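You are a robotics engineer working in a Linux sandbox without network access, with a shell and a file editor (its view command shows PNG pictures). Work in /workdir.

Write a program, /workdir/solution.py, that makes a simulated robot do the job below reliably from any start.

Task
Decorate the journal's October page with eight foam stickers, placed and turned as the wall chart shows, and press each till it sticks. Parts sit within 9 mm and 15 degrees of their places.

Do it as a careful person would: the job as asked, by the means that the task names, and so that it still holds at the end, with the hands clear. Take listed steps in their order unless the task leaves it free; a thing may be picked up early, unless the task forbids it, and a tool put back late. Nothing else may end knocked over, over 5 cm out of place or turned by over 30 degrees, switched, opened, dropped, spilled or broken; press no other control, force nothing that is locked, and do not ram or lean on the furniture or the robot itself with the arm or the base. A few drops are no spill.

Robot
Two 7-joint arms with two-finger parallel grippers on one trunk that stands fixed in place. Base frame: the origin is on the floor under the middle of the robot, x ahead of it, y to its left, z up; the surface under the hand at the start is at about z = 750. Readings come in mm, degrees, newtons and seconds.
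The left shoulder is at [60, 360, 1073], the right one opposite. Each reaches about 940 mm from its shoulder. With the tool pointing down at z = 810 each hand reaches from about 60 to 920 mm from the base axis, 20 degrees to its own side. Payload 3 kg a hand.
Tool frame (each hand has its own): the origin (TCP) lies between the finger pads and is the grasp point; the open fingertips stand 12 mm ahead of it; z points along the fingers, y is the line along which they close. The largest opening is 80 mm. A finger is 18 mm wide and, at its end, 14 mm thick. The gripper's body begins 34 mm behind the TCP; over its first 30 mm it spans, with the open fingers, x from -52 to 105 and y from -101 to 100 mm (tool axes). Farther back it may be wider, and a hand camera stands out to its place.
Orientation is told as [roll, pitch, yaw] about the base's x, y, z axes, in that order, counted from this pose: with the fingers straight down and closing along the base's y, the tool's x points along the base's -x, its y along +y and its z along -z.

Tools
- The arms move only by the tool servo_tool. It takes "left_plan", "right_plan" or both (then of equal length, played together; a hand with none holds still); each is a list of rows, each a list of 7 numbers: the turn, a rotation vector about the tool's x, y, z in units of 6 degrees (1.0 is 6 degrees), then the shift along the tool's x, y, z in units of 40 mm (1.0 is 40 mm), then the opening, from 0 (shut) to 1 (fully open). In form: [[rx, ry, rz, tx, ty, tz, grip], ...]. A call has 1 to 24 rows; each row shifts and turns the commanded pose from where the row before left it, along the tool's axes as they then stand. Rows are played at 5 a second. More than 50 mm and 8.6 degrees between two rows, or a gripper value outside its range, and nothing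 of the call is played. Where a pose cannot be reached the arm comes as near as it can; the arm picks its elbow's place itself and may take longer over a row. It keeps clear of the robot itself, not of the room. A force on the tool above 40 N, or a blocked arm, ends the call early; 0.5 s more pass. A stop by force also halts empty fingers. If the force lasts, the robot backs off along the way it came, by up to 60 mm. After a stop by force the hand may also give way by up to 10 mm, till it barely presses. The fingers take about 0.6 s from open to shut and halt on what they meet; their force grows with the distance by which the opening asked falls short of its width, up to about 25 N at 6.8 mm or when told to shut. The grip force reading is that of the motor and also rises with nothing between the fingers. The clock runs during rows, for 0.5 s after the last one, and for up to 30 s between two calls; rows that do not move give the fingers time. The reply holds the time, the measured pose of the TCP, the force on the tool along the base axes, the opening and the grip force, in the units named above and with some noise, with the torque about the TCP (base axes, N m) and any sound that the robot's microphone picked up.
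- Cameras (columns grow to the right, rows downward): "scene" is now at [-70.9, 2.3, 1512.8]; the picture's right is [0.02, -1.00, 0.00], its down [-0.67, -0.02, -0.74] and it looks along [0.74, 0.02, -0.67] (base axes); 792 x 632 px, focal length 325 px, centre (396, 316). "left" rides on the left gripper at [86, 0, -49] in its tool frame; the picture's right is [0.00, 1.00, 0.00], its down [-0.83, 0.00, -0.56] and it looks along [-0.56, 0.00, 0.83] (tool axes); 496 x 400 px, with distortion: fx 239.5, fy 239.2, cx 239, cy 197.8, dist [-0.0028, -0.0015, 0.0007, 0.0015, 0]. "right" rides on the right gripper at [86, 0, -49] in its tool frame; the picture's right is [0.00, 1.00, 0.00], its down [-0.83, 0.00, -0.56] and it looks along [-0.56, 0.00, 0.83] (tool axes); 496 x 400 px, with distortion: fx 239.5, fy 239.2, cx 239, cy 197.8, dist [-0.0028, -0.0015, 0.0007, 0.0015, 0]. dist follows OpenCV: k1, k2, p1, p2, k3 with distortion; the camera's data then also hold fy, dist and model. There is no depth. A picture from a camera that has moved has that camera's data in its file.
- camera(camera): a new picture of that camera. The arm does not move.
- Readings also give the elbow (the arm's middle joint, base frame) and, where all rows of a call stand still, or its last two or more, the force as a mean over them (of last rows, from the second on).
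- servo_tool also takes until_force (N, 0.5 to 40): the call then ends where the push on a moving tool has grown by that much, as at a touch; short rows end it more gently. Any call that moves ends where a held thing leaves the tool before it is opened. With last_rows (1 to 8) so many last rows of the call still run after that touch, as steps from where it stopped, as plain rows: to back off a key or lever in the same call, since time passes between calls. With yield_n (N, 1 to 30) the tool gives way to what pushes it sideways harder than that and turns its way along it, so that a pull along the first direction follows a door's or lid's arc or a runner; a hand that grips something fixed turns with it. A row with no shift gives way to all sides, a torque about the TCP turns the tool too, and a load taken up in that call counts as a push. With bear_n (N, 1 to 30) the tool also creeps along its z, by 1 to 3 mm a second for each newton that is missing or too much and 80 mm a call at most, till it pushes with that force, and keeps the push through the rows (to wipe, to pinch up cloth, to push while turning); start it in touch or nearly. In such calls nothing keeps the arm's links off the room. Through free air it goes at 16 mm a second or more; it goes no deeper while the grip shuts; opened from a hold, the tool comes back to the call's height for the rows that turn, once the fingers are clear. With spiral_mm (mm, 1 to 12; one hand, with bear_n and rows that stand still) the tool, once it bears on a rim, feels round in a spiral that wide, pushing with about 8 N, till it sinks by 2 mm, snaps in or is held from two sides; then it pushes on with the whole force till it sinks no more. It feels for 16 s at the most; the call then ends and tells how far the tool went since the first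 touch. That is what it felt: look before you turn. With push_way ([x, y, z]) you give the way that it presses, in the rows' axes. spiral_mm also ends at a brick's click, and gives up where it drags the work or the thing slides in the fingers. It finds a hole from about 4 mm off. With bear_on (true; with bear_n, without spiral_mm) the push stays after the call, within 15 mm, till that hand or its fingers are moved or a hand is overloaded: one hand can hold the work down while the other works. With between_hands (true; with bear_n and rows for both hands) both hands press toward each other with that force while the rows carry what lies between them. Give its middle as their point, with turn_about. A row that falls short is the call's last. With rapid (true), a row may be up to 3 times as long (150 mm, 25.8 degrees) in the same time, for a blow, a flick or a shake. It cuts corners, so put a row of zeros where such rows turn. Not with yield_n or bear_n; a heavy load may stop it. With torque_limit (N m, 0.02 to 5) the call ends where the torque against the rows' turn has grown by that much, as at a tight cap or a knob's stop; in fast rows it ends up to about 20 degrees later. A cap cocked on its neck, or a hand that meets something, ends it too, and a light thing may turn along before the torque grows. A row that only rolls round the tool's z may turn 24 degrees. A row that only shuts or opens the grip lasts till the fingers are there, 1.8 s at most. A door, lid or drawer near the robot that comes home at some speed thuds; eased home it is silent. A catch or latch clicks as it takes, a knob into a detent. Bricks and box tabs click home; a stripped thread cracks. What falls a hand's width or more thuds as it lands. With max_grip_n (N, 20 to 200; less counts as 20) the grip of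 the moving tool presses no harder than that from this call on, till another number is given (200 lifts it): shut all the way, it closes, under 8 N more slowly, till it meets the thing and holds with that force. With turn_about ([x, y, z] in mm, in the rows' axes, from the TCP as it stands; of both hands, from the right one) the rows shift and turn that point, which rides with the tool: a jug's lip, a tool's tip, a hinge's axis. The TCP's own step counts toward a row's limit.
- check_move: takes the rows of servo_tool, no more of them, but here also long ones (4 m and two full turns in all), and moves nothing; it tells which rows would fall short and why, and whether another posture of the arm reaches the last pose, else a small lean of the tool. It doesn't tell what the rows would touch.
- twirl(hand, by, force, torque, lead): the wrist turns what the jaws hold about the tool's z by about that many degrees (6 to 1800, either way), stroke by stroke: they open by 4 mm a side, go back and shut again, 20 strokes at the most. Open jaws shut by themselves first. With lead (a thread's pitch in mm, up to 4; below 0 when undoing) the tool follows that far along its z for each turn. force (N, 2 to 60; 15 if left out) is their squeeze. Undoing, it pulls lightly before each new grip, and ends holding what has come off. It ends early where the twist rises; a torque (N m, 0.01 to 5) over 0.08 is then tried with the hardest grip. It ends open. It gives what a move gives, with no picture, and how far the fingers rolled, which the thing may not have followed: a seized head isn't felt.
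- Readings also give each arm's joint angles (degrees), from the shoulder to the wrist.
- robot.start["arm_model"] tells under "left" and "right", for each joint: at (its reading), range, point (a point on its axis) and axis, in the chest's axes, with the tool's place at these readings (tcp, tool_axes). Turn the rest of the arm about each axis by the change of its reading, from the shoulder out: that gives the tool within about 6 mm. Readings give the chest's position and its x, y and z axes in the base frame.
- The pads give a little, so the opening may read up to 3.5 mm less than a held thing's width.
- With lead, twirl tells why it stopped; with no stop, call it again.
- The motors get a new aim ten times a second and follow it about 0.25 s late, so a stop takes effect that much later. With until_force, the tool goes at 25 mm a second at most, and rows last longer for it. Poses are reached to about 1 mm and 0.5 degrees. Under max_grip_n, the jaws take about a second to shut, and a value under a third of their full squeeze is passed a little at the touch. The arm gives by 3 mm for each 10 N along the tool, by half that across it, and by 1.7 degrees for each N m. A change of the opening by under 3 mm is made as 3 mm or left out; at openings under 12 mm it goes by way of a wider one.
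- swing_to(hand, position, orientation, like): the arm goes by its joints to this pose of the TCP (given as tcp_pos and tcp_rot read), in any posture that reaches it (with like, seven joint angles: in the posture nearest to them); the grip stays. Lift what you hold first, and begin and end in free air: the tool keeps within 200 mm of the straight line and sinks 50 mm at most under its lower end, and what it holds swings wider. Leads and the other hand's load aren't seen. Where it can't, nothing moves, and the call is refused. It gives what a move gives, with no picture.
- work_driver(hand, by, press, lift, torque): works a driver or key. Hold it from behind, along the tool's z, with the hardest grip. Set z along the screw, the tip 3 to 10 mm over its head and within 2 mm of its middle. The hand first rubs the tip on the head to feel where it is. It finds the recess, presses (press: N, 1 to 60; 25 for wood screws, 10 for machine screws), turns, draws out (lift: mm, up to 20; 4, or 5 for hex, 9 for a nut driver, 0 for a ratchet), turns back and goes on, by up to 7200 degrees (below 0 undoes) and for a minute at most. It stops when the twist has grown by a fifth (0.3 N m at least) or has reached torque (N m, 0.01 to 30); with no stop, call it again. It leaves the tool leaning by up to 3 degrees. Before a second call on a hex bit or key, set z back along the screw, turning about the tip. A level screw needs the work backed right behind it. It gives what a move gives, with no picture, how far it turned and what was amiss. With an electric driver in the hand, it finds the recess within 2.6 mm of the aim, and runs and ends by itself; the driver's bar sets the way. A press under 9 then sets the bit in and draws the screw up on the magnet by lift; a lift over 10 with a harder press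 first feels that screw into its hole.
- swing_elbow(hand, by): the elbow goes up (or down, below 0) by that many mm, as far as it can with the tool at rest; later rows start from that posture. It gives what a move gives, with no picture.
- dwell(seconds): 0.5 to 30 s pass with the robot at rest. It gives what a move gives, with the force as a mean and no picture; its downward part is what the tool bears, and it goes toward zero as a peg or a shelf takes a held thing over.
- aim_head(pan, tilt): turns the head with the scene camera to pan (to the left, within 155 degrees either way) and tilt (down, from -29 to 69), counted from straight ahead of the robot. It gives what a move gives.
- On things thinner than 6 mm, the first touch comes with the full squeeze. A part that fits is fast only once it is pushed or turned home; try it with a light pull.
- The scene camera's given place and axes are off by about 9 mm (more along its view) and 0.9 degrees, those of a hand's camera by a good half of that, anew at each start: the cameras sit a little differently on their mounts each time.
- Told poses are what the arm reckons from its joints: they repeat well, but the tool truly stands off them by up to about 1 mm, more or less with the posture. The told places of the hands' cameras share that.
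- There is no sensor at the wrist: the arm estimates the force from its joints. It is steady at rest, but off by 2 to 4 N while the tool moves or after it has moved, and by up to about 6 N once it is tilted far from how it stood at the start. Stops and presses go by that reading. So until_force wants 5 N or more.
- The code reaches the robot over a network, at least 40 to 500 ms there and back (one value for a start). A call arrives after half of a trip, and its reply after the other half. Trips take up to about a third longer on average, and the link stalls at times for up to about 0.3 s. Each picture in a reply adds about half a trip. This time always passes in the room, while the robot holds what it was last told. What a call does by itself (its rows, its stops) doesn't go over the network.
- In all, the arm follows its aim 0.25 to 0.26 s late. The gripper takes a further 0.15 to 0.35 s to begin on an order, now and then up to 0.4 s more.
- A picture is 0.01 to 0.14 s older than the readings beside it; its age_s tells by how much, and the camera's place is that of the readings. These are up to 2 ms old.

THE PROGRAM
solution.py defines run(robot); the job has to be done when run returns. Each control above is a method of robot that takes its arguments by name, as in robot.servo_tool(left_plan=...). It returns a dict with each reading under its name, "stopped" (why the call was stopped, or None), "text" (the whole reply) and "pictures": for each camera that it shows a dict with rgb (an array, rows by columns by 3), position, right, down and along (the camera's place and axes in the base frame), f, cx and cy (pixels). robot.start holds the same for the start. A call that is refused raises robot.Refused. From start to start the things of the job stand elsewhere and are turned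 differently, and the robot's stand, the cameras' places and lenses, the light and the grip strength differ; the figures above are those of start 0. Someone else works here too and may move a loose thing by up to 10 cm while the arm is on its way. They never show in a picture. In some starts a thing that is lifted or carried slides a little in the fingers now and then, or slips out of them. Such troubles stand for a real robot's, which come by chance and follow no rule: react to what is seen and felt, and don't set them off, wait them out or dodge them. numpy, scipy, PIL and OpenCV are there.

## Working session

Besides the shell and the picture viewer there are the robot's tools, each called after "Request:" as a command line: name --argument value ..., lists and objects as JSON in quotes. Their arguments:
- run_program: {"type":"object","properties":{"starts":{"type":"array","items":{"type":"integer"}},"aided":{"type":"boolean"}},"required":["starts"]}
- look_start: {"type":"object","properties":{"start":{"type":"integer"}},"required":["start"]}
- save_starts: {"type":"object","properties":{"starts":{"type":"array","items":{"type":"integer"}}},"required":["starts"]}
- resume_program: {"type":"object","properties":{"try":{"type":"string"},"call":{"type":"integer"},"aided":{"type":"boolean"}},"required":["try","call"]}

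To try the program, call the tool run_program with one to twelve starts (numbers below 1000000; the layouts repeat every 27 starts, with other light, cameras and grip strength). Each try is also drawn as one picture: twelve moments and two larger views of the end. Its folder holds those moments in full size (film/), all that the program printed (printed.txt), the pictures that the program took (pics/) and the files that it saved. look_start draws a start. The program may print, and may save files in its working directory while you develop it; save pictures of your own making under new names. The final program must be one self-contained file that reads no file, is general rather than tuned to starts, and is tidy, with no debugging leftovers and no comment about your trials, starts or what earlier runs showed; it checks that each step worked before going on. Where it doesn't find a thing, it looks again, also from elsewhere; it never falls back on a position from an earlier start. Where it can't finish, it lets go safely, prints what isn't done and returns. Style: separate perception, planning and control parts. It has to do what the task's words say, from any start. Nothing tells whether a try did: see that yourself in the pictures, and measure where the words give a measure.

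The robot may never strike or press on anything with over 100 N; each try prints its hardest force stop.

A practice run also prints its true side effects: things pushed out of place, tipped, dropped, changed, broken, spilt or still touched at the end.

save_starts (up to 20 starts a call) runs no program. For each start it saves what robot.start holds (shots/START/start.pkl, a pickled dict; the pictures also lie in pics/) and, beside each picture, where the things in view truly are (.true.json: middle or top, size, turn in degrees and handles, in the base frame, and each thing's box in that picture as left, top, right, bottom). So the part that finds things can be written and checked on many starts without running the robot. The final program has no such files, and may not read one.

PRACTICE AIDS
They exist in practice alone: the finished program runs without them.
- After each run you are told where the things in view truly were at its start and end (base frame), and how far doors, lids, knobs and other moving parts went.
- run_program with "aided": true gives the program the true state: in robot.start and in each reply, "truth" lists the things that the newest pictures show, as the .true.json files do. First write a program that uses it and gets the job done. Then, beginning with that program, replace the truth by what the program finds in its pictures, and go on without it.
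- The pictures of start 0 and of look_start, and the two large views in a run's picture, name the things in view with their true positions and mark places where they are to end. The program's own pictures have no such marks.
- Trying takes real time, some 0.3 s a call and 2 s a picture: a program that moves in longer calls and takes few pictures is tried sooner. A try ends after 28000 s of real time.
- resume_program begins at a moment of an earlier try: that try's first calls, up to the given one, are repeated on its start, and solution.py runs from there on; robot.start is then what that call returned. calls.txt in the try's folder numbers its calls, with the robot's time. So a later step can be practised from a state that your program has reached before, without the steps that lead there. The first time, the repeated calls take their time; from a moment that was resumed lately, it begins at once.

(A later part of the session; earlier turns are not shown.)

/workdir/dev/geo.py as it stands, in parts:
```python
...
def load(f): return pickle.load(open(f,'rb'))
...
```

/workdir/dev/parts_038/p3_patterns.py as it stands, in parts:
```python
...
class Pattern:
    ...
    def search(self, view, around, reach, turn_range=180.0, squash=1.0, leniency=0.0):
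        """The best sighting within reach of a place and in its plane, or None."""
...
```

View /tmp/m1.png

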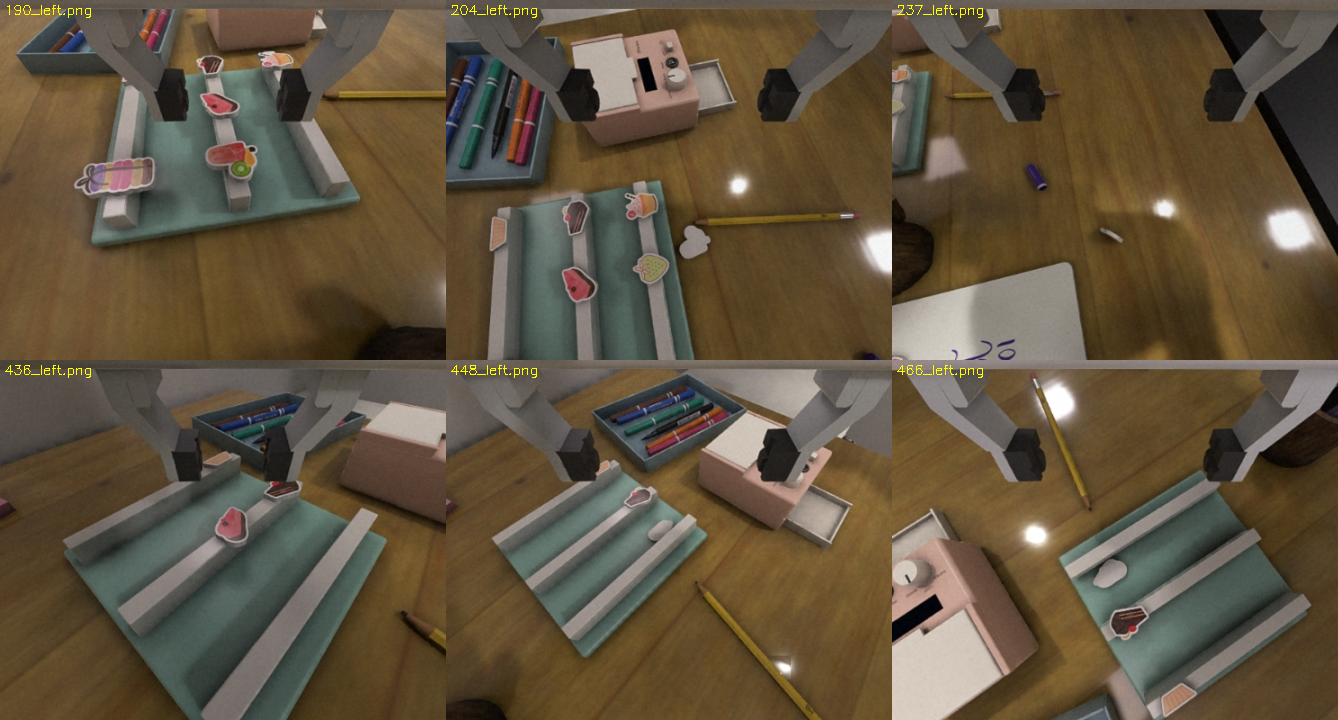

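View /tmp/m2.png

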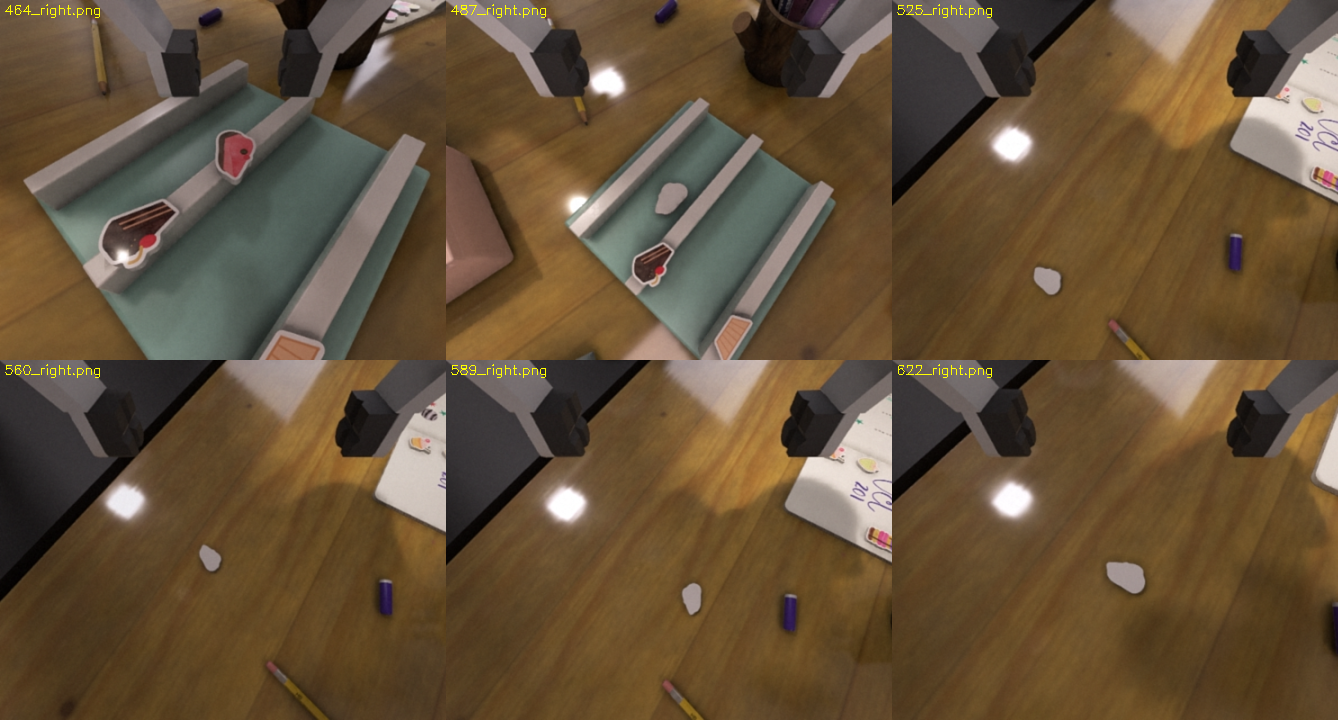

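```bash
cd /workdir; python3 - <<'E'
import glob,re,collections
res=collections.defaultdict(list)
for f in sorted(glob.glob('runs/0[2-4]*/log.txt')):
    L=open(f).read().split('\n')
    for i,l in enumerate(L):
        m=re.search(r' topple (left|right) (.*?) <.* t(-?\d+) ',l)
        if m and '!!' not in l:
            nxt=next((x for x in L[i+1:] if (' locate '+m.group(2) in x) or '!! locate' in x),'')
            r='lost' if '!!' in nxt else ('back' if 'TRUE back' in nxt else 'face')
            res[m.group(2)].append(f[5:8]+r[0]+m.group(3))
for k,v in res.items(): print(k,' '.join(v))
E
cat parts/p6*
```

```text
donut 025f-20 025b-25 025f-25 025b-20 025f-25 025l-25 026l-20 026l-8 026l-14 027b-20 027f-8 027f0 027b-14 027f-8 027f-20 027f-8 029f0 029b-8 031f-14 031b0 031f0 035b-8 035f0
cupcake 025b-20 025b-25 025b-25 025f-25 025b-20 025f-25 025f-25 025b-25 025b-25 025f-25 025f-20 025f-25 025f-20 026l-8 027b-8 027b-14 027f0 027l-14 027b-8 027f-14 027b0 027f-14 027f-14 027f0 027f-14 027f-8 027f-8 027f-20 027f-8 027f-14 034f0
macaron 025b-25 025f-25 025b-25 025f-25 026l0 027b0 027f-14 027f-8 027f-20 027f-20 027f-8 027f-14 027f0 027b0 027f-14 027b-8 027b-20 029f0 030f0 031f-8 031f0
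cheesecake 025f-25 025f-25 025b-25 025f-25 026l0 027b0 027f-14 027b-8 027f-20 027l-20 027f-14 027f0 027f-8 027f-8 027f-20 027f-8 027f-8 027f-14 027f-14 028f-8 028f0 031b0 031f0 031b0 031b0 031b0 031b-8 031f0 031f-14 034f0 034b-14 034f0
chocolate cake 025f-25 025b-25 025b-25 025f-25 026l-8 027b-8 027b-14 027f0 027f-14 031f0 031f0 034f-14 034f0 034b-8 034b0 034f0
ice lolly 025b-20 025f-25 025b-25 025l-25 025b-20 025b-25 025f-25 026l0 027l0 027f-8 027f-8 027f-14 027f0 027l-14 034l0 040f0
strawberry 025b-25 025b-25 025f-25 025l-25 025b-25 025f-20 025b-25 025b-25 025b-25 025l-25 027b-8 027f-8 027b-14 027f0 027b-14 027f-8 027f-20 027f-14 027l-8 029b-25 029f0 031b-8 031b0 031f0 031f-8 031f0 034b0 034f0
ice cream 027l-14 027l0 029f-8 029l0 029l0 029l-8 031b0 031b0 031b0 031f-8 031b0 031f0 034b-14 034f0


# ---------------------------------------------------------------------------------------------
# Planning: what the arms can reach and where they fit
# ---------------------------------------------------------------------------------------------

SHOULDER = {"left": np.array([60.0, 360.0, 1073.0]), "right": np.array([60.0, -360.0, 1073.0])}
PARKED = {"left": np.array([585.0, 570.0, 1030.0, 0.0, 0.0]),
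          "right": np.array([585.0, -570.0, 1030.0, 0.0, 0.0])}
PARKED_JOINTS = [-22.0, 5.0, 0.0, 120.0, 0.0, 55.0, -22.0]
HANDS_APART = 290.0     # between the working hand and the parked one
MIDDLE_TWIST = {"left": -45.0, "right": 45.0}   # of the last joint's range, from the arm's plane
MOST_TWIST = 152.0
UPPER_ARM, FOREARM, FOREARM_KINK = 326.6, 392.8, 12.1
WRIST_HEIGHT, WRIST_OFFSET = 207.0, 88.0
LEAST_STRETCH, MOST_STRETCH = 300.0, 712.0      # from shoulder to wrist
TILTS = (0.0, 8.0, -8.0, 14.0, -14.0, 20.0, -20.0, 25.0, -25.0, 32.0, 40.0)
CARRY_Z = RAIL_Z + 34.0
HOVER = 35.0


def box_surface(low, high):
    spans = [np.linspace(a, b, int(np.ceil((b - a) / 16.0)) + 1) for a, b in zip(low, high)]
    points = np.array(list(product(*spans)))
    return points[np.any((points == low) | (points == high), 1)]


# The hand's surface in tool axes: body, side box, camera and its stalk, flange, button housing.
HAND_POINTS = np.concatenate([
    box_surface((-23, -102, -108), (23, 102, -34)),
    box_surface((-52, -16, -80), (-28, 16, -45)),
    box_surface((74, -22, -84), (106, 22, -52)),
    box_surface((28, -5, -92), (76, 5, -78)),
    *(at_height(45.0 * heading(np.arange(0.0, 360.0, 20.0)), z) for z in (-105, -125, -145, -165)),
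    box_surface((-36, -90, -160), (36, -45, -110)),
])
# The fingers with what they may hold, and their tips, which may pass closer over the rack.
FINGER_POINTS = box_surface((-22, -54, -34), (22, 54, -4))
TIP_POINTS = box_surface((-16, -54, TIP_REACH), (16, 54, TIP_REACH))


def subdivided(waypoints, most_mm, most_degrees):
    """Poses along straight legs between waypoints, the first left out."""
    poses = []
    for start, end in zip(waypoints, waypoints[1:]):
        count = max(np.linalg.norm((end - start)[:3]) / most_mm,
                    np.linalg.norm((end - start)[3:]) / most_degrees, 1)
        poses.extend(np.linspace(start, end, int(np.ceil(count)) + 1)[1:])
    return np.array(poses)


def twist_of(hand, poses):
    return poses[..., 3] - bearing(poses[..., :2] - SHOULDER[hand][:2]) - MIDDLE_TWIST[hand]


def within_twist(hand, poses):
    """The same poses, with whole turns added to their yaw as the last joint needs them."""
    twist = twist_of(hand, poses)
    return poses + (wrapped(twist) - twist)[..., None] * [0, 0, 0, 1, 0]


def posture(hand, poses):
    """With the elbow up: the wrist's place, the forearm's direction, and the wrist's bend."""
    pointing = tool_axes(poses)[..., 2]
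    above = poses[:, :3] - WRIST_HEIGHT * pointing
    forearm = level = unit((above - SHOULDER[hand]) * [1, 1, 0])
    for _ in range(3):
        ahead = forearm + 0.5 * level
        ahead = unit(ahead - np.sum(ahead * pointing, 1, keepdims=True) * pointing)
        wrist = above - WRIST_OFFSET * ahead
        span = wrist - SHOULDER[hand]
        stretch = np.linalg.norm(span, axis=1)
        cosine = (FOREARM ** 2 + stretch ** 2 - UPPER_ARM ** 2) / (2 * FOREARM * stretch)
        dip = (np.arccos(np.clip(cosine, -1, 1)) - np.arcsin(span[:, 2] / stretch)
               + np.radians(FOREARM_KINK))
        level = unit(span * [1, 1, 0])
        forearm = level * np.cos(dip)[:, None] - np.outer(np.sin(dip), [0, 0, 1])
    return wrist, forearm, np.degrees(np.arcsin(np.sum(forearm * ahead, 1)))


def reach_costs(hand, poses):
    """0 for poses that are comfortably reached, infinite for those that aren't reached."""
    wrist, _, bend = posture(hand, poses)
    stretch = np.linalg.norm(wrist - SHOULDER[hand], axis=1)
    twist = np.abs(twist_of(hand, poses))
    apart = np.linalg.norm(poses[:, :2] - PARKED[hand][:2] * [1, -1], axis=1)
    excesses = [stretch - MOST_STRETCH + 22, LEAST_STRETCH + 22 - stretch, 15 - bend,
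                twist - MOST_TWIST + 15, HANDS_APART + 22 - apart]
    cost = np.sum((np.maximum(excesses, 0) / 15) ** 2, 0)
    reached = (LEAST_STRETCH < stretch) & (stretch < MOST_STRETCH)
    reached &= (bend > -12) & (twist < MOST_TWIST) & (apart > HANDS_APART)
    return np.where(reached, cost, np.inf)


def clearances(hand, poses, obstacles, points=HAND_POINTS):
    """Least distance of hand, wrist and forearm from what stands on the desk."""
    axes = tool_axes(poses)
    surface = poses[:, None, :3] + points @ axes.transpose(0, 2, 1)
    wrist, forearm, _ = posture(hand, poses)
    balls = [(poses[:, :3] - WRIST_HEIGHT * axes[..., 2], 52), (wrist, 62),
             (wrist - 90 * forearm, 70), (wrist - 180 * forearm, 75)]
    return np.min([obstacles.gap(surface).min(1)]
                  + [obstacles.gap(middle) - radius for middle, radius in balls], 0)


def travel_clearances(hand, poses, obstacles):
    """The same with the fingers, whose tips keep some more room over tall things."""
    tips = poses[:, None, :3] + TIP_POINTS @ tool_axes(poses).transpose(0, 2, 1)
    tips[..., 2] = np.maximum(tips[..., 2] - 18.0, RAIL_Z + 40.0)
    return np.minimum(clearances(hand, poses, obstacles, np.r_[HAND_POINTS, FINGER_POINTS]),
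                      obstacles.gap(tips).min(1))


def pose_costs(hand, poses, obstacles, measure=clearances):
    cost = reach_costs(hand, poses)
    reached = np.isfinite(cost)
    gap = measure(hand, poses[reached], obstacles)
    cost[reached] += np.where(gap > 2, (np.maximum(18 - gap, 0) / 8) ** 3, np.inf)
    return cost


def approach_costs(hand, poses, obstacles):
    """The cost of poses that are come to from a little above."""
    cost = pose_costs(hand, poses, obstacles)
    fits = np.isfinite(cost)
    cost[fits] = np.maximum(cost[fits], pose_costs(hand, raised(poses[fits], 15.0), obstacles))
    return cost


def way_up(hand, pose, rise, obstacles):
    """A pose above another, a little aside if that keeps the hand clearer; and the way's gap."""
    shifts = np.r_[[[0.0, 0.0]], min(0.4 * rise, 20.0) * heading(np.arange(0.0, 360.0, 45.0))]
    tops = raised(pose, rise) + np.pad(shifts, ((0, 0), (0, 3)))
    ways = np.linspace(pose, tops, 7)[1:]
    gaps = clearances(hand, ways.reshape(-1, 5), obstacles).reshape(ways.shape[:2])
    merit = np.minimum(gaps, 14.0).mean(0) - 0.5 * shifts.any(1)
    best = np.argmax(merit - np.minimum(reach_costs(hand, tops), 50.0))
    return tops[best], gaps[:, best].min()


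def hover_over(hand, pose, obstacles):
    """Where the last look before a contact is taken: higher where the camera hangs low."""
    rise = max(HOVER - min(pose[4], 0.0), CARRY_Z + 6.0 - pose[2])
    return way_up(hand, pose, rise, obstacles)[0]


def room_below(poses, obstacles):
    """How far the TCP is from standing over anything taller than the rack."""
    return obstacles.gap(at_height(poses[:, :2], RAIL_Z + 25.0))


def level_route(hand, start, goal, obstacles, floor, margin, berth):
    """Waypoints up to a height, around what stands in the way, and down; or None.

    The hand keeps a margin from all things, and what it holds a berth from being over tall
    ones. Near an end of the route, it need not do better than that end itself.
    """
    ends, gaps = zip(*(way_up(hand, end, max(floor - end[2], 0.0), obstacles)
                       for end in (start, goal)))
    own_gaps = clearances(hand, np.array([start, goal]), obstacles)
    if floor > CARRY_Z and np.any(gaps < np.minimum(own_gaps - 1.5, margin)):
        return None
    first, last = ends = np.array(ends)
    end_gaps = travel_clearances(hand, ends, obstacles)
    berth = min(berth, *room_below(ends, obstacles) - 1.5)
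    strained = np.isinf(reach_costs(hand, ends))

    def passable(one, other):
        poses = subdivided([one, other], 15.0, 6.0)
        from_ends = np.linalg.norm(poses[:, None, :3] - ends[:, :3], axis=2)
        needed = np.minimum(margin, np.min(end_gaps - 1.5 + 0.1 * from_ends, 1))
        excused = np.any(from_ends[:, strained] < 100.0, 1)
        return (np.all(np.isfinite(reach_costs(hand, poses)) | excused)
                and room_below(poses, obstacles).min() >= berth
                and np.all(travel_clearances(hand, poses, obstacles) >= needed))

    if passable(first, last):
        return [first, last, goal]
    rings = (radius * heading(np.arange(0.0, 360.0, 45.0)) for radius in (60, 130, 210, 300))
    shifts = np.pad(np.r_[[[0.0, 0.0]], *rings], ((0, 0), (0, 3)))
    exits = [pose for pose in first + shifts if passable(first, pose)]
    entries = [pose for pose in last + shifts if passable(pose, last)]
    routes = [[first, one, other, last, goal] for one, other in product(exits, entries)]
    routes.sort(key=lambda route: np.linalg.norm(np.diff(route, axis=0)[:, :3], axis=1).sum())
    return next((route for route in routes if passable(route[1], route[2])), None)


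def plan_route(hand, start, goal, obstacles, carrying):
    """Waypoints from one pose to another, as low as the things on the desk allow."""
    berth, over_all = 12.0 if carrying else -np.inf, obstacles.highest + 60.0
    for limits in ((CARRY_Z, 25.0, berth), (CARRY_Z, 14.0, berth), (CARRY_Z + 40, 14.0, berth),
                   (over_all - 65, 14.0, berth), (over_all, 14.0, berth), (over_all, 14.0, -np.inf),
                   (CARRY_Z + 40, 5.0, -np.inf), (CARRY_Z, 5.0, -np.inf)):
        route = level_route(hand, start, goal, obstacles, *limits)
        if route:
            return route
    raise OutOfReach(f"the {hand} arm has no free way")


def aimed_poses(target, distance, yaws, tilts):
    """Poses whose camera has the target at this distance, in the part that no finger hides."""
    poses = np.pad(grid(yaws, tilts).reshape(-1, 2), ((0, 0), (3, 0)))
    slant = np.radians(CAMERA_SLANT - 9.0 - poses[:, 4])
    sight = np.c_[heading(poses[:, 3]) * np.sin(slant)[:, None], -np.cos(slant)]
    poses[:, :3] = target - distance * sight - tool_axes(poses) @ CAMERA_AT
    return poses


def plan_view(hand, target, distance, obstacles, like, steadiness=0.3):
    """Cost and pose of a steep, clear view of a point, turned not far from a given pose."""
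    yaws = like[3] + np.arange(-180.0, 180.0, 15.0)
    tilts = np.r_[like[4], np.arange(-15.0, 31.0, 10.0)]
    farther = np.array([1.0, 1.2, 1.45])
    poses = np.concatenate([aimed_poses(target, distance * by, yaws, tilts) for by in farther])
    poses = within_twist(hand, poses)
    cost = pose_costs(hand, poses, obstacles, travel_clearances)
    cost += np.repeat(4.0 * (farther - 1), len(poses) // len(farther))
    cost += ((CAMERA_SLANT - 9.0 - poses[:, 4]) / 30) ** 2
    cost += steadiness * np.abs(poses[:, 3:] - like[3:]) @ [1 / 60, 1 / 20]
    eyes = poses[:, :3] + tool_axes(poses) @ CAMERA_AT
    sight_lines = target + np.linspace(0.25, 0.95, 12)[:, None, None] * (eyes - target)
    cost += 3.0 * np.clip(1.0 - obstacles.gap(sight_lines).min(0) / 15.0, 0.0, 1.0)
    cost[poses[:, 2] < target[2] + 50] = np.inf
    return cost.min(), poses[cost.argmin()]


# ---------------------------------------------------------------------------------------------
# Planning: how the fingers meet a sticker
# ---------------------------------------------------------------------------------------------

PICK_PLAY = 4.5      # between a finger that comes down and the sticker beside it
RELEASE_PLAY = 2.0   # the same when the finger leaves
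SQUASH = 6.0         # the most by which the opening asked falls short of a sticker's width
DEPTHS = (0.0, 2.5, 5.0, 7.5)     # of the fingertips under a sticker that they take
LIFTS = (0.0, THICKNESS + 1.0)    # of fingertips that let go: on the page, or over neighbours
PAD_SWELL = 1.5      # by which a pad stands out behind its tip, where deep grips hold
POOR_HOLD = 20.0     # the cost of a grip that the sticker will hardly stay in
TOPPLING_TILT = 80.0
TOPPLING_Z = TABLE_Z + 56.0       # as low as the gripper's body then allows
STROKE = 175.0                    # the way of a hand that lets a sticker topple

# A contact: the TCP's place and the hand's yaw in the sticker's axes, the hand's tilt, how deep
# the fingers go under the sticker, the span that they must clear, and the sticker's width
# between the pads.
CONTACT = np.dtype([(name, float) for name in
                    ("x", "y", "yaw", "tilt", "depth", "span", "width", "cost")])


def alone(contact):
    return np.rec.array([tuple(contact)], CONTACT)


def tip_span(tilt, height):
    """From where to where a finger reaches ahead of the TCP, up to a height over its tip."""
    angle = np.radians(np.maximum(np.abs(tilt), 1e-3))
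    edge = FINGER_HALF_WIDTH * np.cos(angle) - TIP_REACH * np.sin(angle)
    near = edge - np.minimum(height / np.tan(angle), 2 * FINGER_HALF_WIDTH * np.cos(angle))
    far = edge + height * np.tan(angle)
    return np.where(tilt >= 0, [near, far], [-far, -near])


def tilt_cost(tilt):
    return (tilt / (22.0 if tilt > 0 else 16.0)) ** 2


def flanks(outline, yaw):
    """Functions for how far a sticker reaches to the left and to the right of a hand's heading."""
    ahead, left = turned(outline, -yaw).T
    order = np.roll(np.arange(len(ahead)), -ahead.argmin())
    split = ahead[order].argmax()
    sides = sorted((order[:split + 1], order[:split - 1:-1]), key=lambda side: -left[side].mean())
    return [lambda at, side=side, sign=sign: np.interp(at, ahead[side], sign * left[side])
            for side, sign in zip(sides, (1, -1))]


def holding_costs(sides, swivelled, stations):
    """For pads at rows of stations along the flanks: how readily the sticker gets out of them."""
    bearing_at, slopes, lengths, width = [], [], [], 0.0
    for flank in sides:
        reach = flank(stations)
        dent = np.maximum(reach - reach.max(1, keepdims=True) + 2.0, 0)
        share = dent / dent.sum(1, keepdims=True)
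        bearing_at.append(np.sum(share * stations, 1))
        slopes.append(np.sum(share * (flank(stations + 1) - flank(stations - 1)) / 2, 1))
        lengths.append(dent.mean(1) / 2.0 * np.ptp(stations[0]))
        width += reach.max(1)
    skew = (bearing_at[0] - bearing_at[1]) / np.maximum(width, 1.0)
    slide = np.maximum(np.abs(slopes[0] + skew), np.abs(slopes[1] - skew))
    narrowest = np.min([one(stations).max(1) + other(stations).max(1)
                        for one, other in swivelled], 0)
    cost = ((slide / 0.2) ** 2 + 1.85 * np.maximum(width - narrowest, 0)
            + 1.0 - np.max(lengths, 0) / 24 - np.min(lengths, 0) / 36)
    cost = (cost + ndimage.maximum_filter1d(cost, 5)) / 2    # the hand may be a little off
    return cost + 1.5 * np.maximum(cost - 2.0, 0) + (np.mean(bearing_at, 0) / 10) ** 2


@lru_cache(maxsize=None)
def grip_contacts(side):
    """Edge grips all round a sticker: across its middle, and deep ones also toward its ends."""
    contacts, middles = [], np.arange(-18.0, 18.1, 1.5)
    across_middle, *toward_ends = (np.abs(middles - middle) <= reach for middle, reach in
                                   ((0, 6), (-10, 1), (10, 1), (-14, 1), (14, 1)))
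    for yaw in np.arange(0.0, 360.0, 6.0):
        left, right = flanks(side.outline, yaw)
        swivelled = [flanks(side.outline, yaw + by) for by in (-10, -5, 5, 10)]
        ahead = turned(side.outline, -yaw)[:, 0]
        off_the_end = (middles < ahead.min() + 6.0) | (middles > ahead.max() - 6.0)
        for tilt, depth in product(TILTS, DEPTHS):
            # Where nothing supports an edge, only a pad that reaches under it can hold it.
            pad = np.linspace(*tip_span(tilt, depth - 1.0 if depth else 2.5), 13)
            tcps = middles - pad.mean()
            costs = holding_costs((left, right), swivelled, tcps[:, None] + pad)
            for part in [across_middle, *(toward_ends if depth else [])]:
                allowed = np.where(part & ~off_the_end, costs, np.inf)
                cost, tcp = allowed.min(), tcps[allowed.argmin()]
                if depth and cost > (POOR_HOLD if part is across_middle else 12.0):
                    continue
                # A poor grip on a sticker that lies flat at least turns it toward a better one.
                cost = min(cost, POOR_HOLD + 0.2 * (cost - POOR_HOLD), 1.5 * POOR_HOLD)
                reaches = left(tcp + pad).max(), right(tcp + pad).max()
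                aside = (reaches[0] - reaches[1]) / 2
                swept = tcp + np.linspace(*tip_span(tilt, depth + 4.5) + [-1.5, 1.5], 13)
                span = 2 * max(left(swept).max() - aside, right(swept).max() + aside)
                contacts.append((*turned([tcp, aside], yaw), yaw, tilt, depth,
                                 span + 2 * PAD_SWELL * (depth > 0), sum(reaches),
                                 cost + tilt_cost(tilt) + 0.04 * depth * (depth - 11.5)))
    return np.rec.array(contacts, CONTACT)


def press_contacts():
    """Ways to set the shut fingertips on a sticker's middle, or close to it."""
    ways = product(np.arange(0.0, 360.0, 6.0), TILTS, (0.0, -3.0, 3.0, -6.0, 6.0))
    return np.rec.array([(*turned([aside - tip_span(tilt, 0.5).mean(), 0.0], yaw), yaw, tilt,
                          0, 0, 0, tilt_cost(tilt) + (aside / 4.0) ** 2)
                         for yaw, tilt, aside in ways], CONTACT)


def contact_poses(hand, contacts, place):
    """Poses of these contacts, with the fingertips level with the sticker's underside."""
    xy = place.outward(np.stack([contacts.x, contacts.y], -1))
    z = place.z - THICKNESS + tip_depth(contacts.tilt)
    poses = np.stack([xy[..., 0], xy[..., 1], z, place.turn + contacts.yaw, contacts.tilt], -1)
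    return within_twist(hand, poses)


def finger_costs(contacts, poses, clutter, play):
    """Cost of bringing the fingertips close to low things, given as points on their tops."""
    tips = poses[:, 2:3] - tip_depth(poses[:, 4:])
    near = np.linalg.norm(clutter[:, :2] - poses[:, :2].mean(0), axis=1) < 70
    clutter = clutter[near & (clutter[:, 2] > tips.min() + 1.0)]
    ahead, left = np.moveaxis(turned(clutter[:, :2] - poses[:, None, :2], -poses[:, 3:4]), -1, 0)
    over_tips = clutter[:, 2] - tips
    back, front = tip_span(poses[:, 4:], np.maximum(over_tips, 0.0) + 0.5)
    inner = (contacts.width[:, None] - SQUASH) / 2
    outer = contacts.span[:, None] / 2 + play + FINGER_THICKNESS
    gaps = np.max([back - ahead, ahead - front, inner - np.abs(left), np.abs(left) - outer], 0)
    gap = np.where(over_tips > 1.0, gaps, np.inf).min(1, initial=10.0)
    return np.where(gap > 0.5, (np.maximum(5.0 - gap, 0) / 2) ** 2, 40.0 - 5.0 * gap)


class Surroundings(NamedTuple):
    obstacles: Obstacles
    clutter: np.ndarray     # points on the tops of the low things that the fingers must keep off


def on_rail(place):
    return abs(place.z - RAIL_Z - THICKNESS) < 0.01


def picking_costs(hand, grips, place, around):
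    """Only on a rail can the fingers reach under a sticker, which gives the surer hold."""
    if on_rail(place):
        cost = (grips.depth == 0) * (3.0 + (grips.tilt / 9.0) ** 2)
    else:
        cost = np.where(grips.depth == 0, 0.0, np.inf)
    poses = contact_poses(hand, grips, place)
    poses[:, 2] -= grips.depth
    fits = np.isfinite(cost)
    cost[fits] += approach_costs(hand, poses[fits], around.obstacles)
    fits = np.isfinite(cost)
    if fits.any():
        cost[fits] += finger_costs(grips[fits], poses[fits], around.clutter, PICK_PLAY)
    return cost


def leaning_costs(grips, place, level):
    """The cost of gripping a leaning sticker as if it lay at a level place.

    Both edges between the pads should stand well over the fingertips, and about equally high.
    """
    if not place.lean:
        return np.zeros(len(grips))
    ahead = heading(place.turn + grips.yaw)
    pads = place.outward(np.c_[grips.x, grips.y]) + (ahead.T * tip_span(grips.tilt, 2.5).mean(0)).T
    half = turned(ahead, 90.0) * grips.width[:, None] / 2
    edges = np.array([place.face_height(pads + half), place.face_height(pads - half)])
    hold = edges.min(0) - level.z + THICKNESS
    slope = np.ptp(edges, axis=0) / grips.width
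    cost = (np.maximum(5.5 - hold, 0) / 1.2) ** 2 + (slope / 0.15) ** 2
    return np.where(hold > 1.5, cost + (place.offset_from(level)[0] / 5.0) ** 2, np.inf)


def release_costs(grips, poses, around):
    """For each of the lifts: the cost of letting go there, with the fall that follows."""
    return np.array([finger_costs(grips, raised(poses, lift), around.clutter, RELEASE_PLAY)
                     + lift * (lift + 2 * grips.depth) / 30.0 for lift in LIFTS])


def laying_costs(hand, grips, place, around):
    poses = contact_poses(hand, grips, place)
    cost = approach_costs(hand, poses, around.obstacles)
    fits = np.isfinite(cost)
    if fits.any():
        cost[fits] += release_costs(grips[fits], poses[fits], around).min(0)
    return cost


def toppling_costs(hand, grips, place):
    """A sticker doesn't get upright in a hand that took it with its camera raised."""
    twist = twist_of(hand, contact_poses(hand, grips, place))
    return np.where(grips.tilt <= 0, (twist / 100.0) ** 4, np.inf)


def upright_over(poses):
    """Where the hand is tilted before a stroke, and raised again after it."""
    return raised(poses, 60.0) * [1, 1, 1, 1, 0]


def plan_stroke(hand, start, spots, taken, obstacles):
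    """The ends of a backward stroke with nearly level fingers over one of some spots.

    It runs across the arm's plane, which keeps the wrist off the table; and beside the things
    that have taken places there, but not so far from them that the table might end.
    """
    strokes, costs, things = [], [], cKDTree(taken)
    for spot, aside in product(spots, (-120, -105, -90, -75, -60, 60, 75, 90, 105, 120)):
        yaw = bearing(spot - SHOULDER[hand][:2]) + aside
        middle = within_twist(hand, np.r_[spot, TOPPLING_Z, yaw, TOPPLING_TILT])
        poses = middle + np.outer(np.linspace(-0.5, 0.5, 5), np.r_[STROKE * heading(yaw), 0, 0, 0])
        room, wrist = things.query(poses[1:, :2])[0], posture(hand, poses)[0][-1]
        excesses = [70.0 - room.min(), room.max() - 170.0, 200.0 - wrist[0],
                    np.linalg.norm(wrist - SHOULDER[hand]) - MOST_STRETCH + 80.0,
                    np.abs(twist_of(hand, poses)).max() - 110.0, abs(abs(aside) - 90.0) / 3]
        strokes.append(poses[[0, -1]])
        costs.append(pose_costs(hand, np.r_[poses, upright_over(poses)], obstacles).max()
                     + np.sum((np.maximum(excesses, 0) / 15) ** 2)
                     + np.linalg.norm(poses[0, :2] - start[:2]) / 200)
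    if not np.isfinite(min(costs)):
        raise Failure("there is no room to turn it over")
    return strokes[np.argmin(costs)]


class Choice(NamedTuple):
    cost: float
    hand: str
    contact: np.record


def cheapest(costs, contacts):
    """The best of the contacts, given their costs for each hand."""
    return min((Choice(cost.min(), hand, contacts[cost.argmin()]) for hand, cost in costs.items()),
               key=lambda choice: choice.cost)


def plan_transfer(grips, at_source, at_end, rests, around, relay_cost):
    """The cost of taking a sticker to its end, from each hand's costs there and at its source.

    With it comes the next move: a choice of grip and, where no grip suits both places, the
    resting place on which the sticker is first laid, else None.
    """
    def leg(known, other_costs, rest, keep):
        choices = []
        for hand in HANDS:
            best = np.argsort(known[hand])[:keep]
            cost = known[hand][best] + other_costs(hand, grips[best], rest, around)
            choices.append(cheapest({hand: cost}, grips[best]))
        return min(choices, key=lambda choice: choice.cost)

    firsts = {hand: grips.cost + at_source[hand] for hand in HANDS}
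    seconds = {hand: np.where(grips.depth, np.inf, grips.cost + at_end[hand]) for hand in HANDS}
    direct = cheapest({hand: firsts[hand] + at_end[hand] for hand in HANDS}, grips)
    total, best = direct.cost, (direct, None)
    least = relay_cost + sum(min(map(np.min, costs.values())) for costs in (firsts, seconds))
    for rest in rests:
        if total <= least + 0.3:
            break
        first = leg(firsts, laying_costs, rest, 40)
        cost = relay_cost + first.cost + leg(seconds, picking_costs, rest, 30).cost
        if cost < total:
            total, best = cost, (first, rest)
    return total, best
```

```bash
cd /workdir; python3 - <<'E'
import json,glob,os,sys
import numpy as np
for s in (4012,):
    d=f'runs/039_start{s}'
    L=[l.split() for l in open(d+'/calls.txt') if l.split()[-1]=='camera']
    pics=sorted((f for f in glob.glob(d+'/pics/*.png') if '/000_' not in f),key=lambda f:int(os.path.basename(f).split('_')[0]))
    out=[];last=-9
    for l,f in zip(L,pics):
        t=float(l[1])
        j=json.load(open(f[:-4]+'.json'))
        p=np.array(j['position']); a=np.array(j['along'])
        hit=p+a*(757-p[2])/a[2] if a[2]<-0.1 else p
        if t>1100 and t-last>1.5 and ((p[2]-757<135) or np.hypot(hit[0]-700,hit[1]+80)<60): out.append(f"{os.path.basename(f)[:-4].replace('_left','L').replace('_right','R')}@{t:.0f}({hit[0]:.0f},{hit[1]:.0f},h{p[2]-757:.0f})")
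        last=t
    print(' '.join(out[:170]))
E
cat parts/p3*
```

```text
635R@1170(676,-79,h227) 644R@1184(717,-34,h200) 647R@1193(680,-84,h196) 650R@1195(680,-44,h196) 653R@1199(683,-79,h174) 656R@1201(672,-117,h174) 713R@1309(736,-91,h175) 716R@1312(726,-130,h174) 759R@1391(675,-86,h227) 770R@1417(709,-47,h224) 772R@1419(710,-43,h256) 776R@1426(710,-61,h199) 779R@1429(671,-62,h198) 782R@1432(711,-62,h198) 785R@1435(672,-63,h199) 788R@1440(710,-55,h184) 791R@1442(669,-57,h184) 803R@1467(705,-49,h224) 805R@1469(705,-44,h255) 808R@1476(749,-79,h206) 811R@1479(711,-86,h206) 814R@1482(709,-60,h199) 817R@1484(669,-66,h198) 820R@1490(706,-55,h184) 823R@1492(666,-61,h184) 836R@1517(713,-49,h225) 838R@1519(713,-44,h255) 841R@1526(714,-62,h198) 844R@1528(674,-59,h198) 847R@1532(688,-76,h206) 850R@1534(648,-74,h206) 853R@1539(714,-55,h184) 856R@1542(673,-52,h185) 868R@1566(713,-49,h224) 870R@1568(714,-44,h255) 873R@1575(713,-62,h198) 876R@1578(674,-59,h198) 879R@1581(714,-61,h198) 882R@1583(674,-58,h198) 886R@1588(713,-56,h184) 889R@1591(673,-54,h184) 901R@1616(704,-49,h224) 903R@1618(704,-44,h255) 906R@1625(750,-80,h206) 909R@1627(710,-86,h206) 912R@1630(708,-61,h199) 915R@1633(669,-67,h199) 918R@1638(706,-56,h185) 921R@1640(666,-62,h185) 926L@1651(670,324,h110) 939L@1675(679,281,h110) 950L@1693(603,259,h110) 960L@1711(568,337,h110) 970L@1727(520,334,h110) 979L@1743(522,240,h110) 1006L@1782(680,-110,h224) 1013L@1794(681,-108,h226) 1021L@1807(682,-109,h227) 1032L@1833(681,-114,h223) 1034L@1835(678,-116,h256) 1037L@1842(693,-108,h198) 1040L@1844(666,-78,h198) 1043L@1847(691,-108,h198) 1046L@1850(664,-79,h198) 1049L@1855(687,-109,h184) 1052L@1857(659,-79,h184) 1065L@1883(681,-114,h224) 1067L@1885(679,-117,h255) 1070L@1893(693,-108,h199) 1073L@1895(666,-78,h199) 1076L@1898(691,-108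,h198) 1079L@1900(664,-78,h198) 1082L@1906(686,-109,h185) 1085L@1908(660,-79,h184) 1097L@1934(681,-114,h223) 1099L@1936(679,-117,h256) 1102L@1944(692,-108,h199) 1105L@1946(666,-79,h199) 1108L@1949(690,-107,h198) 1111L@1951(663,-77,h198) 1115L@1957(686,-108,h185) 1118L@1959(660,-79,h185) 1132R@1995(724,-51,h224) 1134R@1997(726,-47,h256) 1137R@2004(700,-78,h205) 1140R@2006(663,-64,h206) 1143R@2010(722,-61,h198) 1146R@2012(685,-48,h199) 1149R@2018(723,-57,h184) 1152R@2020(685,-43,h184) 1164R@2046(705,-49,h224) 1166R@2048(703,-45,h256) 1169R@2055(708,-62,h198) 1172R@2058(668,-68,h198) 1176R@2061(708,-60,h198) 1179R@2063(669,-66,h198) 1182R@2069(706,-55,h184) 1185R@2071(666,-62,h184) 1191L@2083(669,323,h110) 1202L@2107(680,280,h110) 1212L@2125(603,258,h110) 1223L@2143(567,337,h110) 1233L@2160(519,334,h110) 1243L@2175(523,239,h110) 1271L@2218(678,-110,h222) 1279L@2231(681,-109,h227) 1287L@2244(681,-108,h226) 1301R@2280(729,-54,h224) 1303R@2282(733,-49,h255) 1307R@2289(726,-65,h198) 1310R@2291(692,-44,h199) 1313R@2294(725,-67,h198) 1316R@2297(690,-48,h198) 1319R@2302(718,-56,h184) 1322R@2305(681,-46,h184) 1334R@2330(705,-48,h224) 1336R@2332(703,-46,h256) 1339R@2339(708,-62,h199) 1342R@2341(669,-68,h198) 1345R@2345(707,-60,h199) 1348R@2347(670,-65,h198) 1351R@2352(706,-56,h184) 1354R@2354(668,-62,h184) 1367R@2382(728,-53,h224) 1369R@2384(732,-48,h256) 1372R@2390(726,-63,h198) 1375R@2393(690,-45,h198) 1378R@2396(725,-66,h198) 1381R@2399(689,-47,h198) 1384R@2404(726,-59,h185) 1387R@2407(691,-41,h185) 1394L@2418(670,324,h110) 1406L@2443(696,295,h111) 1416L@2460(603,257,h110) 1427L@2479(567,338,h110) 1437L@2496(520,334,h111) 1447L@2513(524,239,h111) 1474L@2552(679,-109,h223) 1482L@2565(681,-109,h227) 1489L@2577(681,-108,h227)


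# ---------------------------------------------------------------------------------------------
# Perception: finding known flat pictures
# ---------------------------------------------------------------------------------------------

FINE = 2    # pixels per mm of the patterns cut from the chart
IN_PLANE = ("x", "y", "turn")
ASKEW = (*IN_PLANE, "lean_x", "lean_y")


class Sighting(NamedTuple):
    place: Place
    score: float    # correlation with the pattern; 1 is a perfect match


def standardised(values):
    values = values - values.mean(0)
    return values.ravel() / max(np.linalg.norm(values), 1e-9)


class Pattern:
    """A flat picture of known size, cut from the chart, that can be looked for in views."""

    def __init__(self, layer, sheet, mask, middle, least_score):
        """layer: name of the views' layer that sheet is from; middle: in pixels of sheet."""
        self.layer, self.least_score = layer, least_score
        self.sure_score = least_score + 0.1     # for a match where nothing was expected
        self.sheet, self.mask, self.middle = np.atleast_3d(sheet), mask.astype(np.float32), middle
        self.points = (np.argwhere(mask) - middle) / FINE
        self.values = self.sheet[mask]
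        self.radius = int(np.linalg.norm(self.points, axis=1).max()) + 2

    def stencil(self, turn):
        """The pattern so turned, at one pixel per mm: its mask and its standardised values."""
        span = np.arange(-self.radius, self.radius + 1)
        source = (self.middle + FINE * turned(grid(span, span), -turn))[..., ::-1]
        source = source.astype(np.float32)
        mask = cv2.remap(self.mask, source, None, cv2.INTER_LINEAR) > 0.5
        soft = cv2.GaussianBlur(self.sheet, (0, 0), FINE)
        values = np.atleast_3d(cv2.remap(soft, source, None, cv2.INTER_LINEAR))
        values[mask] = standardised(values[mask]).reshape(-1, values.shape[2])
        return mask.astype(np.float32), values * mask[..., None]

    def search(self, view, around, reach, turn_range=180.0, squash=1.0, leniency=0.0):
        """The best sighting within reach of a place and in its plane, or None."""
        span = np.arange(-int(reach) - self.radius, int(reach) + self.radius + 1)
        points = around.on_face(grid(span, span))
        seen = view.sample(view.free, points) > 0.99
        if seen.sum() < 0.5 * len(self.points) / FINE ** 2:
            return None
        plan = np.atleast_3d(view.sample(getattr(view, self.layer), points))
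        plan = (plan - np.median(plan[seen], 0)) * seen[..., None]
        plan = np.atleast_3d(cv2.GaussianBlur(plan, (0, 0), 0.8))
        channels, power = cv2.split(plan), np.sum(plan ** 2, 2)
        floor = 0.1 * self.values.var(0).sum()
        step = min(12.0, 200.0 / self.radius)
        peaks = []
        for turn in around.turn + step * np.arange(-(turn_range // step), turn_range // step + 1):
            mask, values = self.stencil(turn)
            area = mask.sum()
            sums = sum(cv2.matchTemplate(channel, mask, cv2.TM_CCORR) ** 2 for channel in channels)
            spread = cv2.matchTemplate(power, mask, cv2.TM_CCORR) - sums / area
            score = (cv2.matchTemplate(plan, values, cv2.TM_CCORR)
                     / np.sqrt(np.maximum(spread, floor * area)))
            best = np.unravel_index(np.argmax(score), score.shape)
            middle = around.on_face(np.subtract(best, int(reach)))
            peaks.append((score[best], Place(*middle, turn, around.lean_x, around.lean_y)))
        peaks.sort(key=lambda peak: -peak[0])
        free = ASKEW if around.lean else IN_PLANE
        fits = [self.refine([view], place, free, squash) for _, place in peaks[:3]]
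        best = max(fits, key=lambda fit: fit.score)
        in_range = best.place.offset_from(around)[1] <= turn_range + step
        return best if in_range and best.score >= self.least_score - leniency else None

    def likely_places(self, view, planes, reach):
        """The best level and the best leaning matches near some planes, the likeliest first."""
        found = filter(None, (self.search(view, plane, reach, leniency=0.1) for plane in planes))
        found = [seen if seen.score > self.least_score else self.refine([view], seen.place, ASKEW)
                 for seen in found]
        found = sorted((seen for seen in found if seen.score > self.least_score),
                       key=lambda seen: -seen.score + 0.05 * bool(seen.place.lean))
        level = [seen for seen in found if not seen.place.lean]
        return [seen.place for seen in found if seen in found[:2] + level[:1]]

    def place_in_space(self, views, rough, levels):
        """The place near a rough one that all views agree upon, or None.

        It is a level place at one of some heights, unless another one fits clearly better.
        """
        def best_fit(starts, free):
            return max((self.refine(views, place, free) for place in starts),
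                       key=lambda seen: seen.score)

        found = [self.search(view, rough, 30, 30, leniency=0.1) for view in views]
        if not all(found):
            return None
        pixels = [[view.pixels(np.array(seen.place[:3]))] for view, seen in zip(views, found)]
        middle, turn = triangulate(views, pixels)[0], found[0].place.turn
        leans = [found[0].place[4:], *(25.0 * heading(np.arange(0.0, 360.0, 90.0)))]
        free = best_fit((Place(*middle, turn, *lean) for lean in leans), Place._fields)
        level = best_fit((Place(*views[0].on_level(pixels[0], z)[0], z, turn) for z in levels),
                         IN_PLANE)
        leaning = 1.0 - free.score < 0.7 * (1.0 - level.score) - 0.01
        for place, score in [free] if leaning else [level, free]:
            if TABLE_Z < place.z < RAIL_Z + 40 and score > self.sure_score:
                return place
        return None

    def spread_out(self, place, view, squash):
        """The pattern's points at a place, narrowed along the viewing hand's closing axis."""
        points = turned(self.points[::2], place.turn)
        closing = view.axes[:2, 1]
        return place.on_face(points + np.outer(points @ closing, closing) * (squash - 1.0))[None]

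    def refine(self, views, place, free, squash=1.0):
        """Fit some fields of the place so that the pattern agrees best with all the views."""
        shown = [view.sample(view.free, self.spread_out(place, view, squash))[0] > 0.99
                 for view in views]
        if min(part.mean() for part in shown) < 0.6:
            return Sighting(place, 0.0)
        wanted = np.concatenate([standardised(self.values[::2][part]) for part in shown])

        def observed(guess):
            return np.concatenate([standardised(view.sample(
                getattr(view, self.layer), self.spread_out(Place(*guess), view, squash))[0][part])
                for view, part in zip(views, shown)])

        steps = np.diag([0.4, 0.4, 0.4, 30.0 / self.radius, 2.0, 2.0])[np.isin(Place._fields, free)]
        guess = np.array(place, float)
        for _ in range(20):
            slopes = np.stack([observed(guess + s) - observed(guess - s) for s in steps], 1) / 2
            change = np.linalg.lstsq(slopes, wanted - observed(guess), rcond=None)[0]
            guess += np.clip(change, -3, 3) @ steps
            if np.abs(change).max() < 0.03:
                break
        guess[3] = wrapped(guess[3])
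        return Sighting(Place(*guess), float(observed(guess) @ wanted) / len(views))
```

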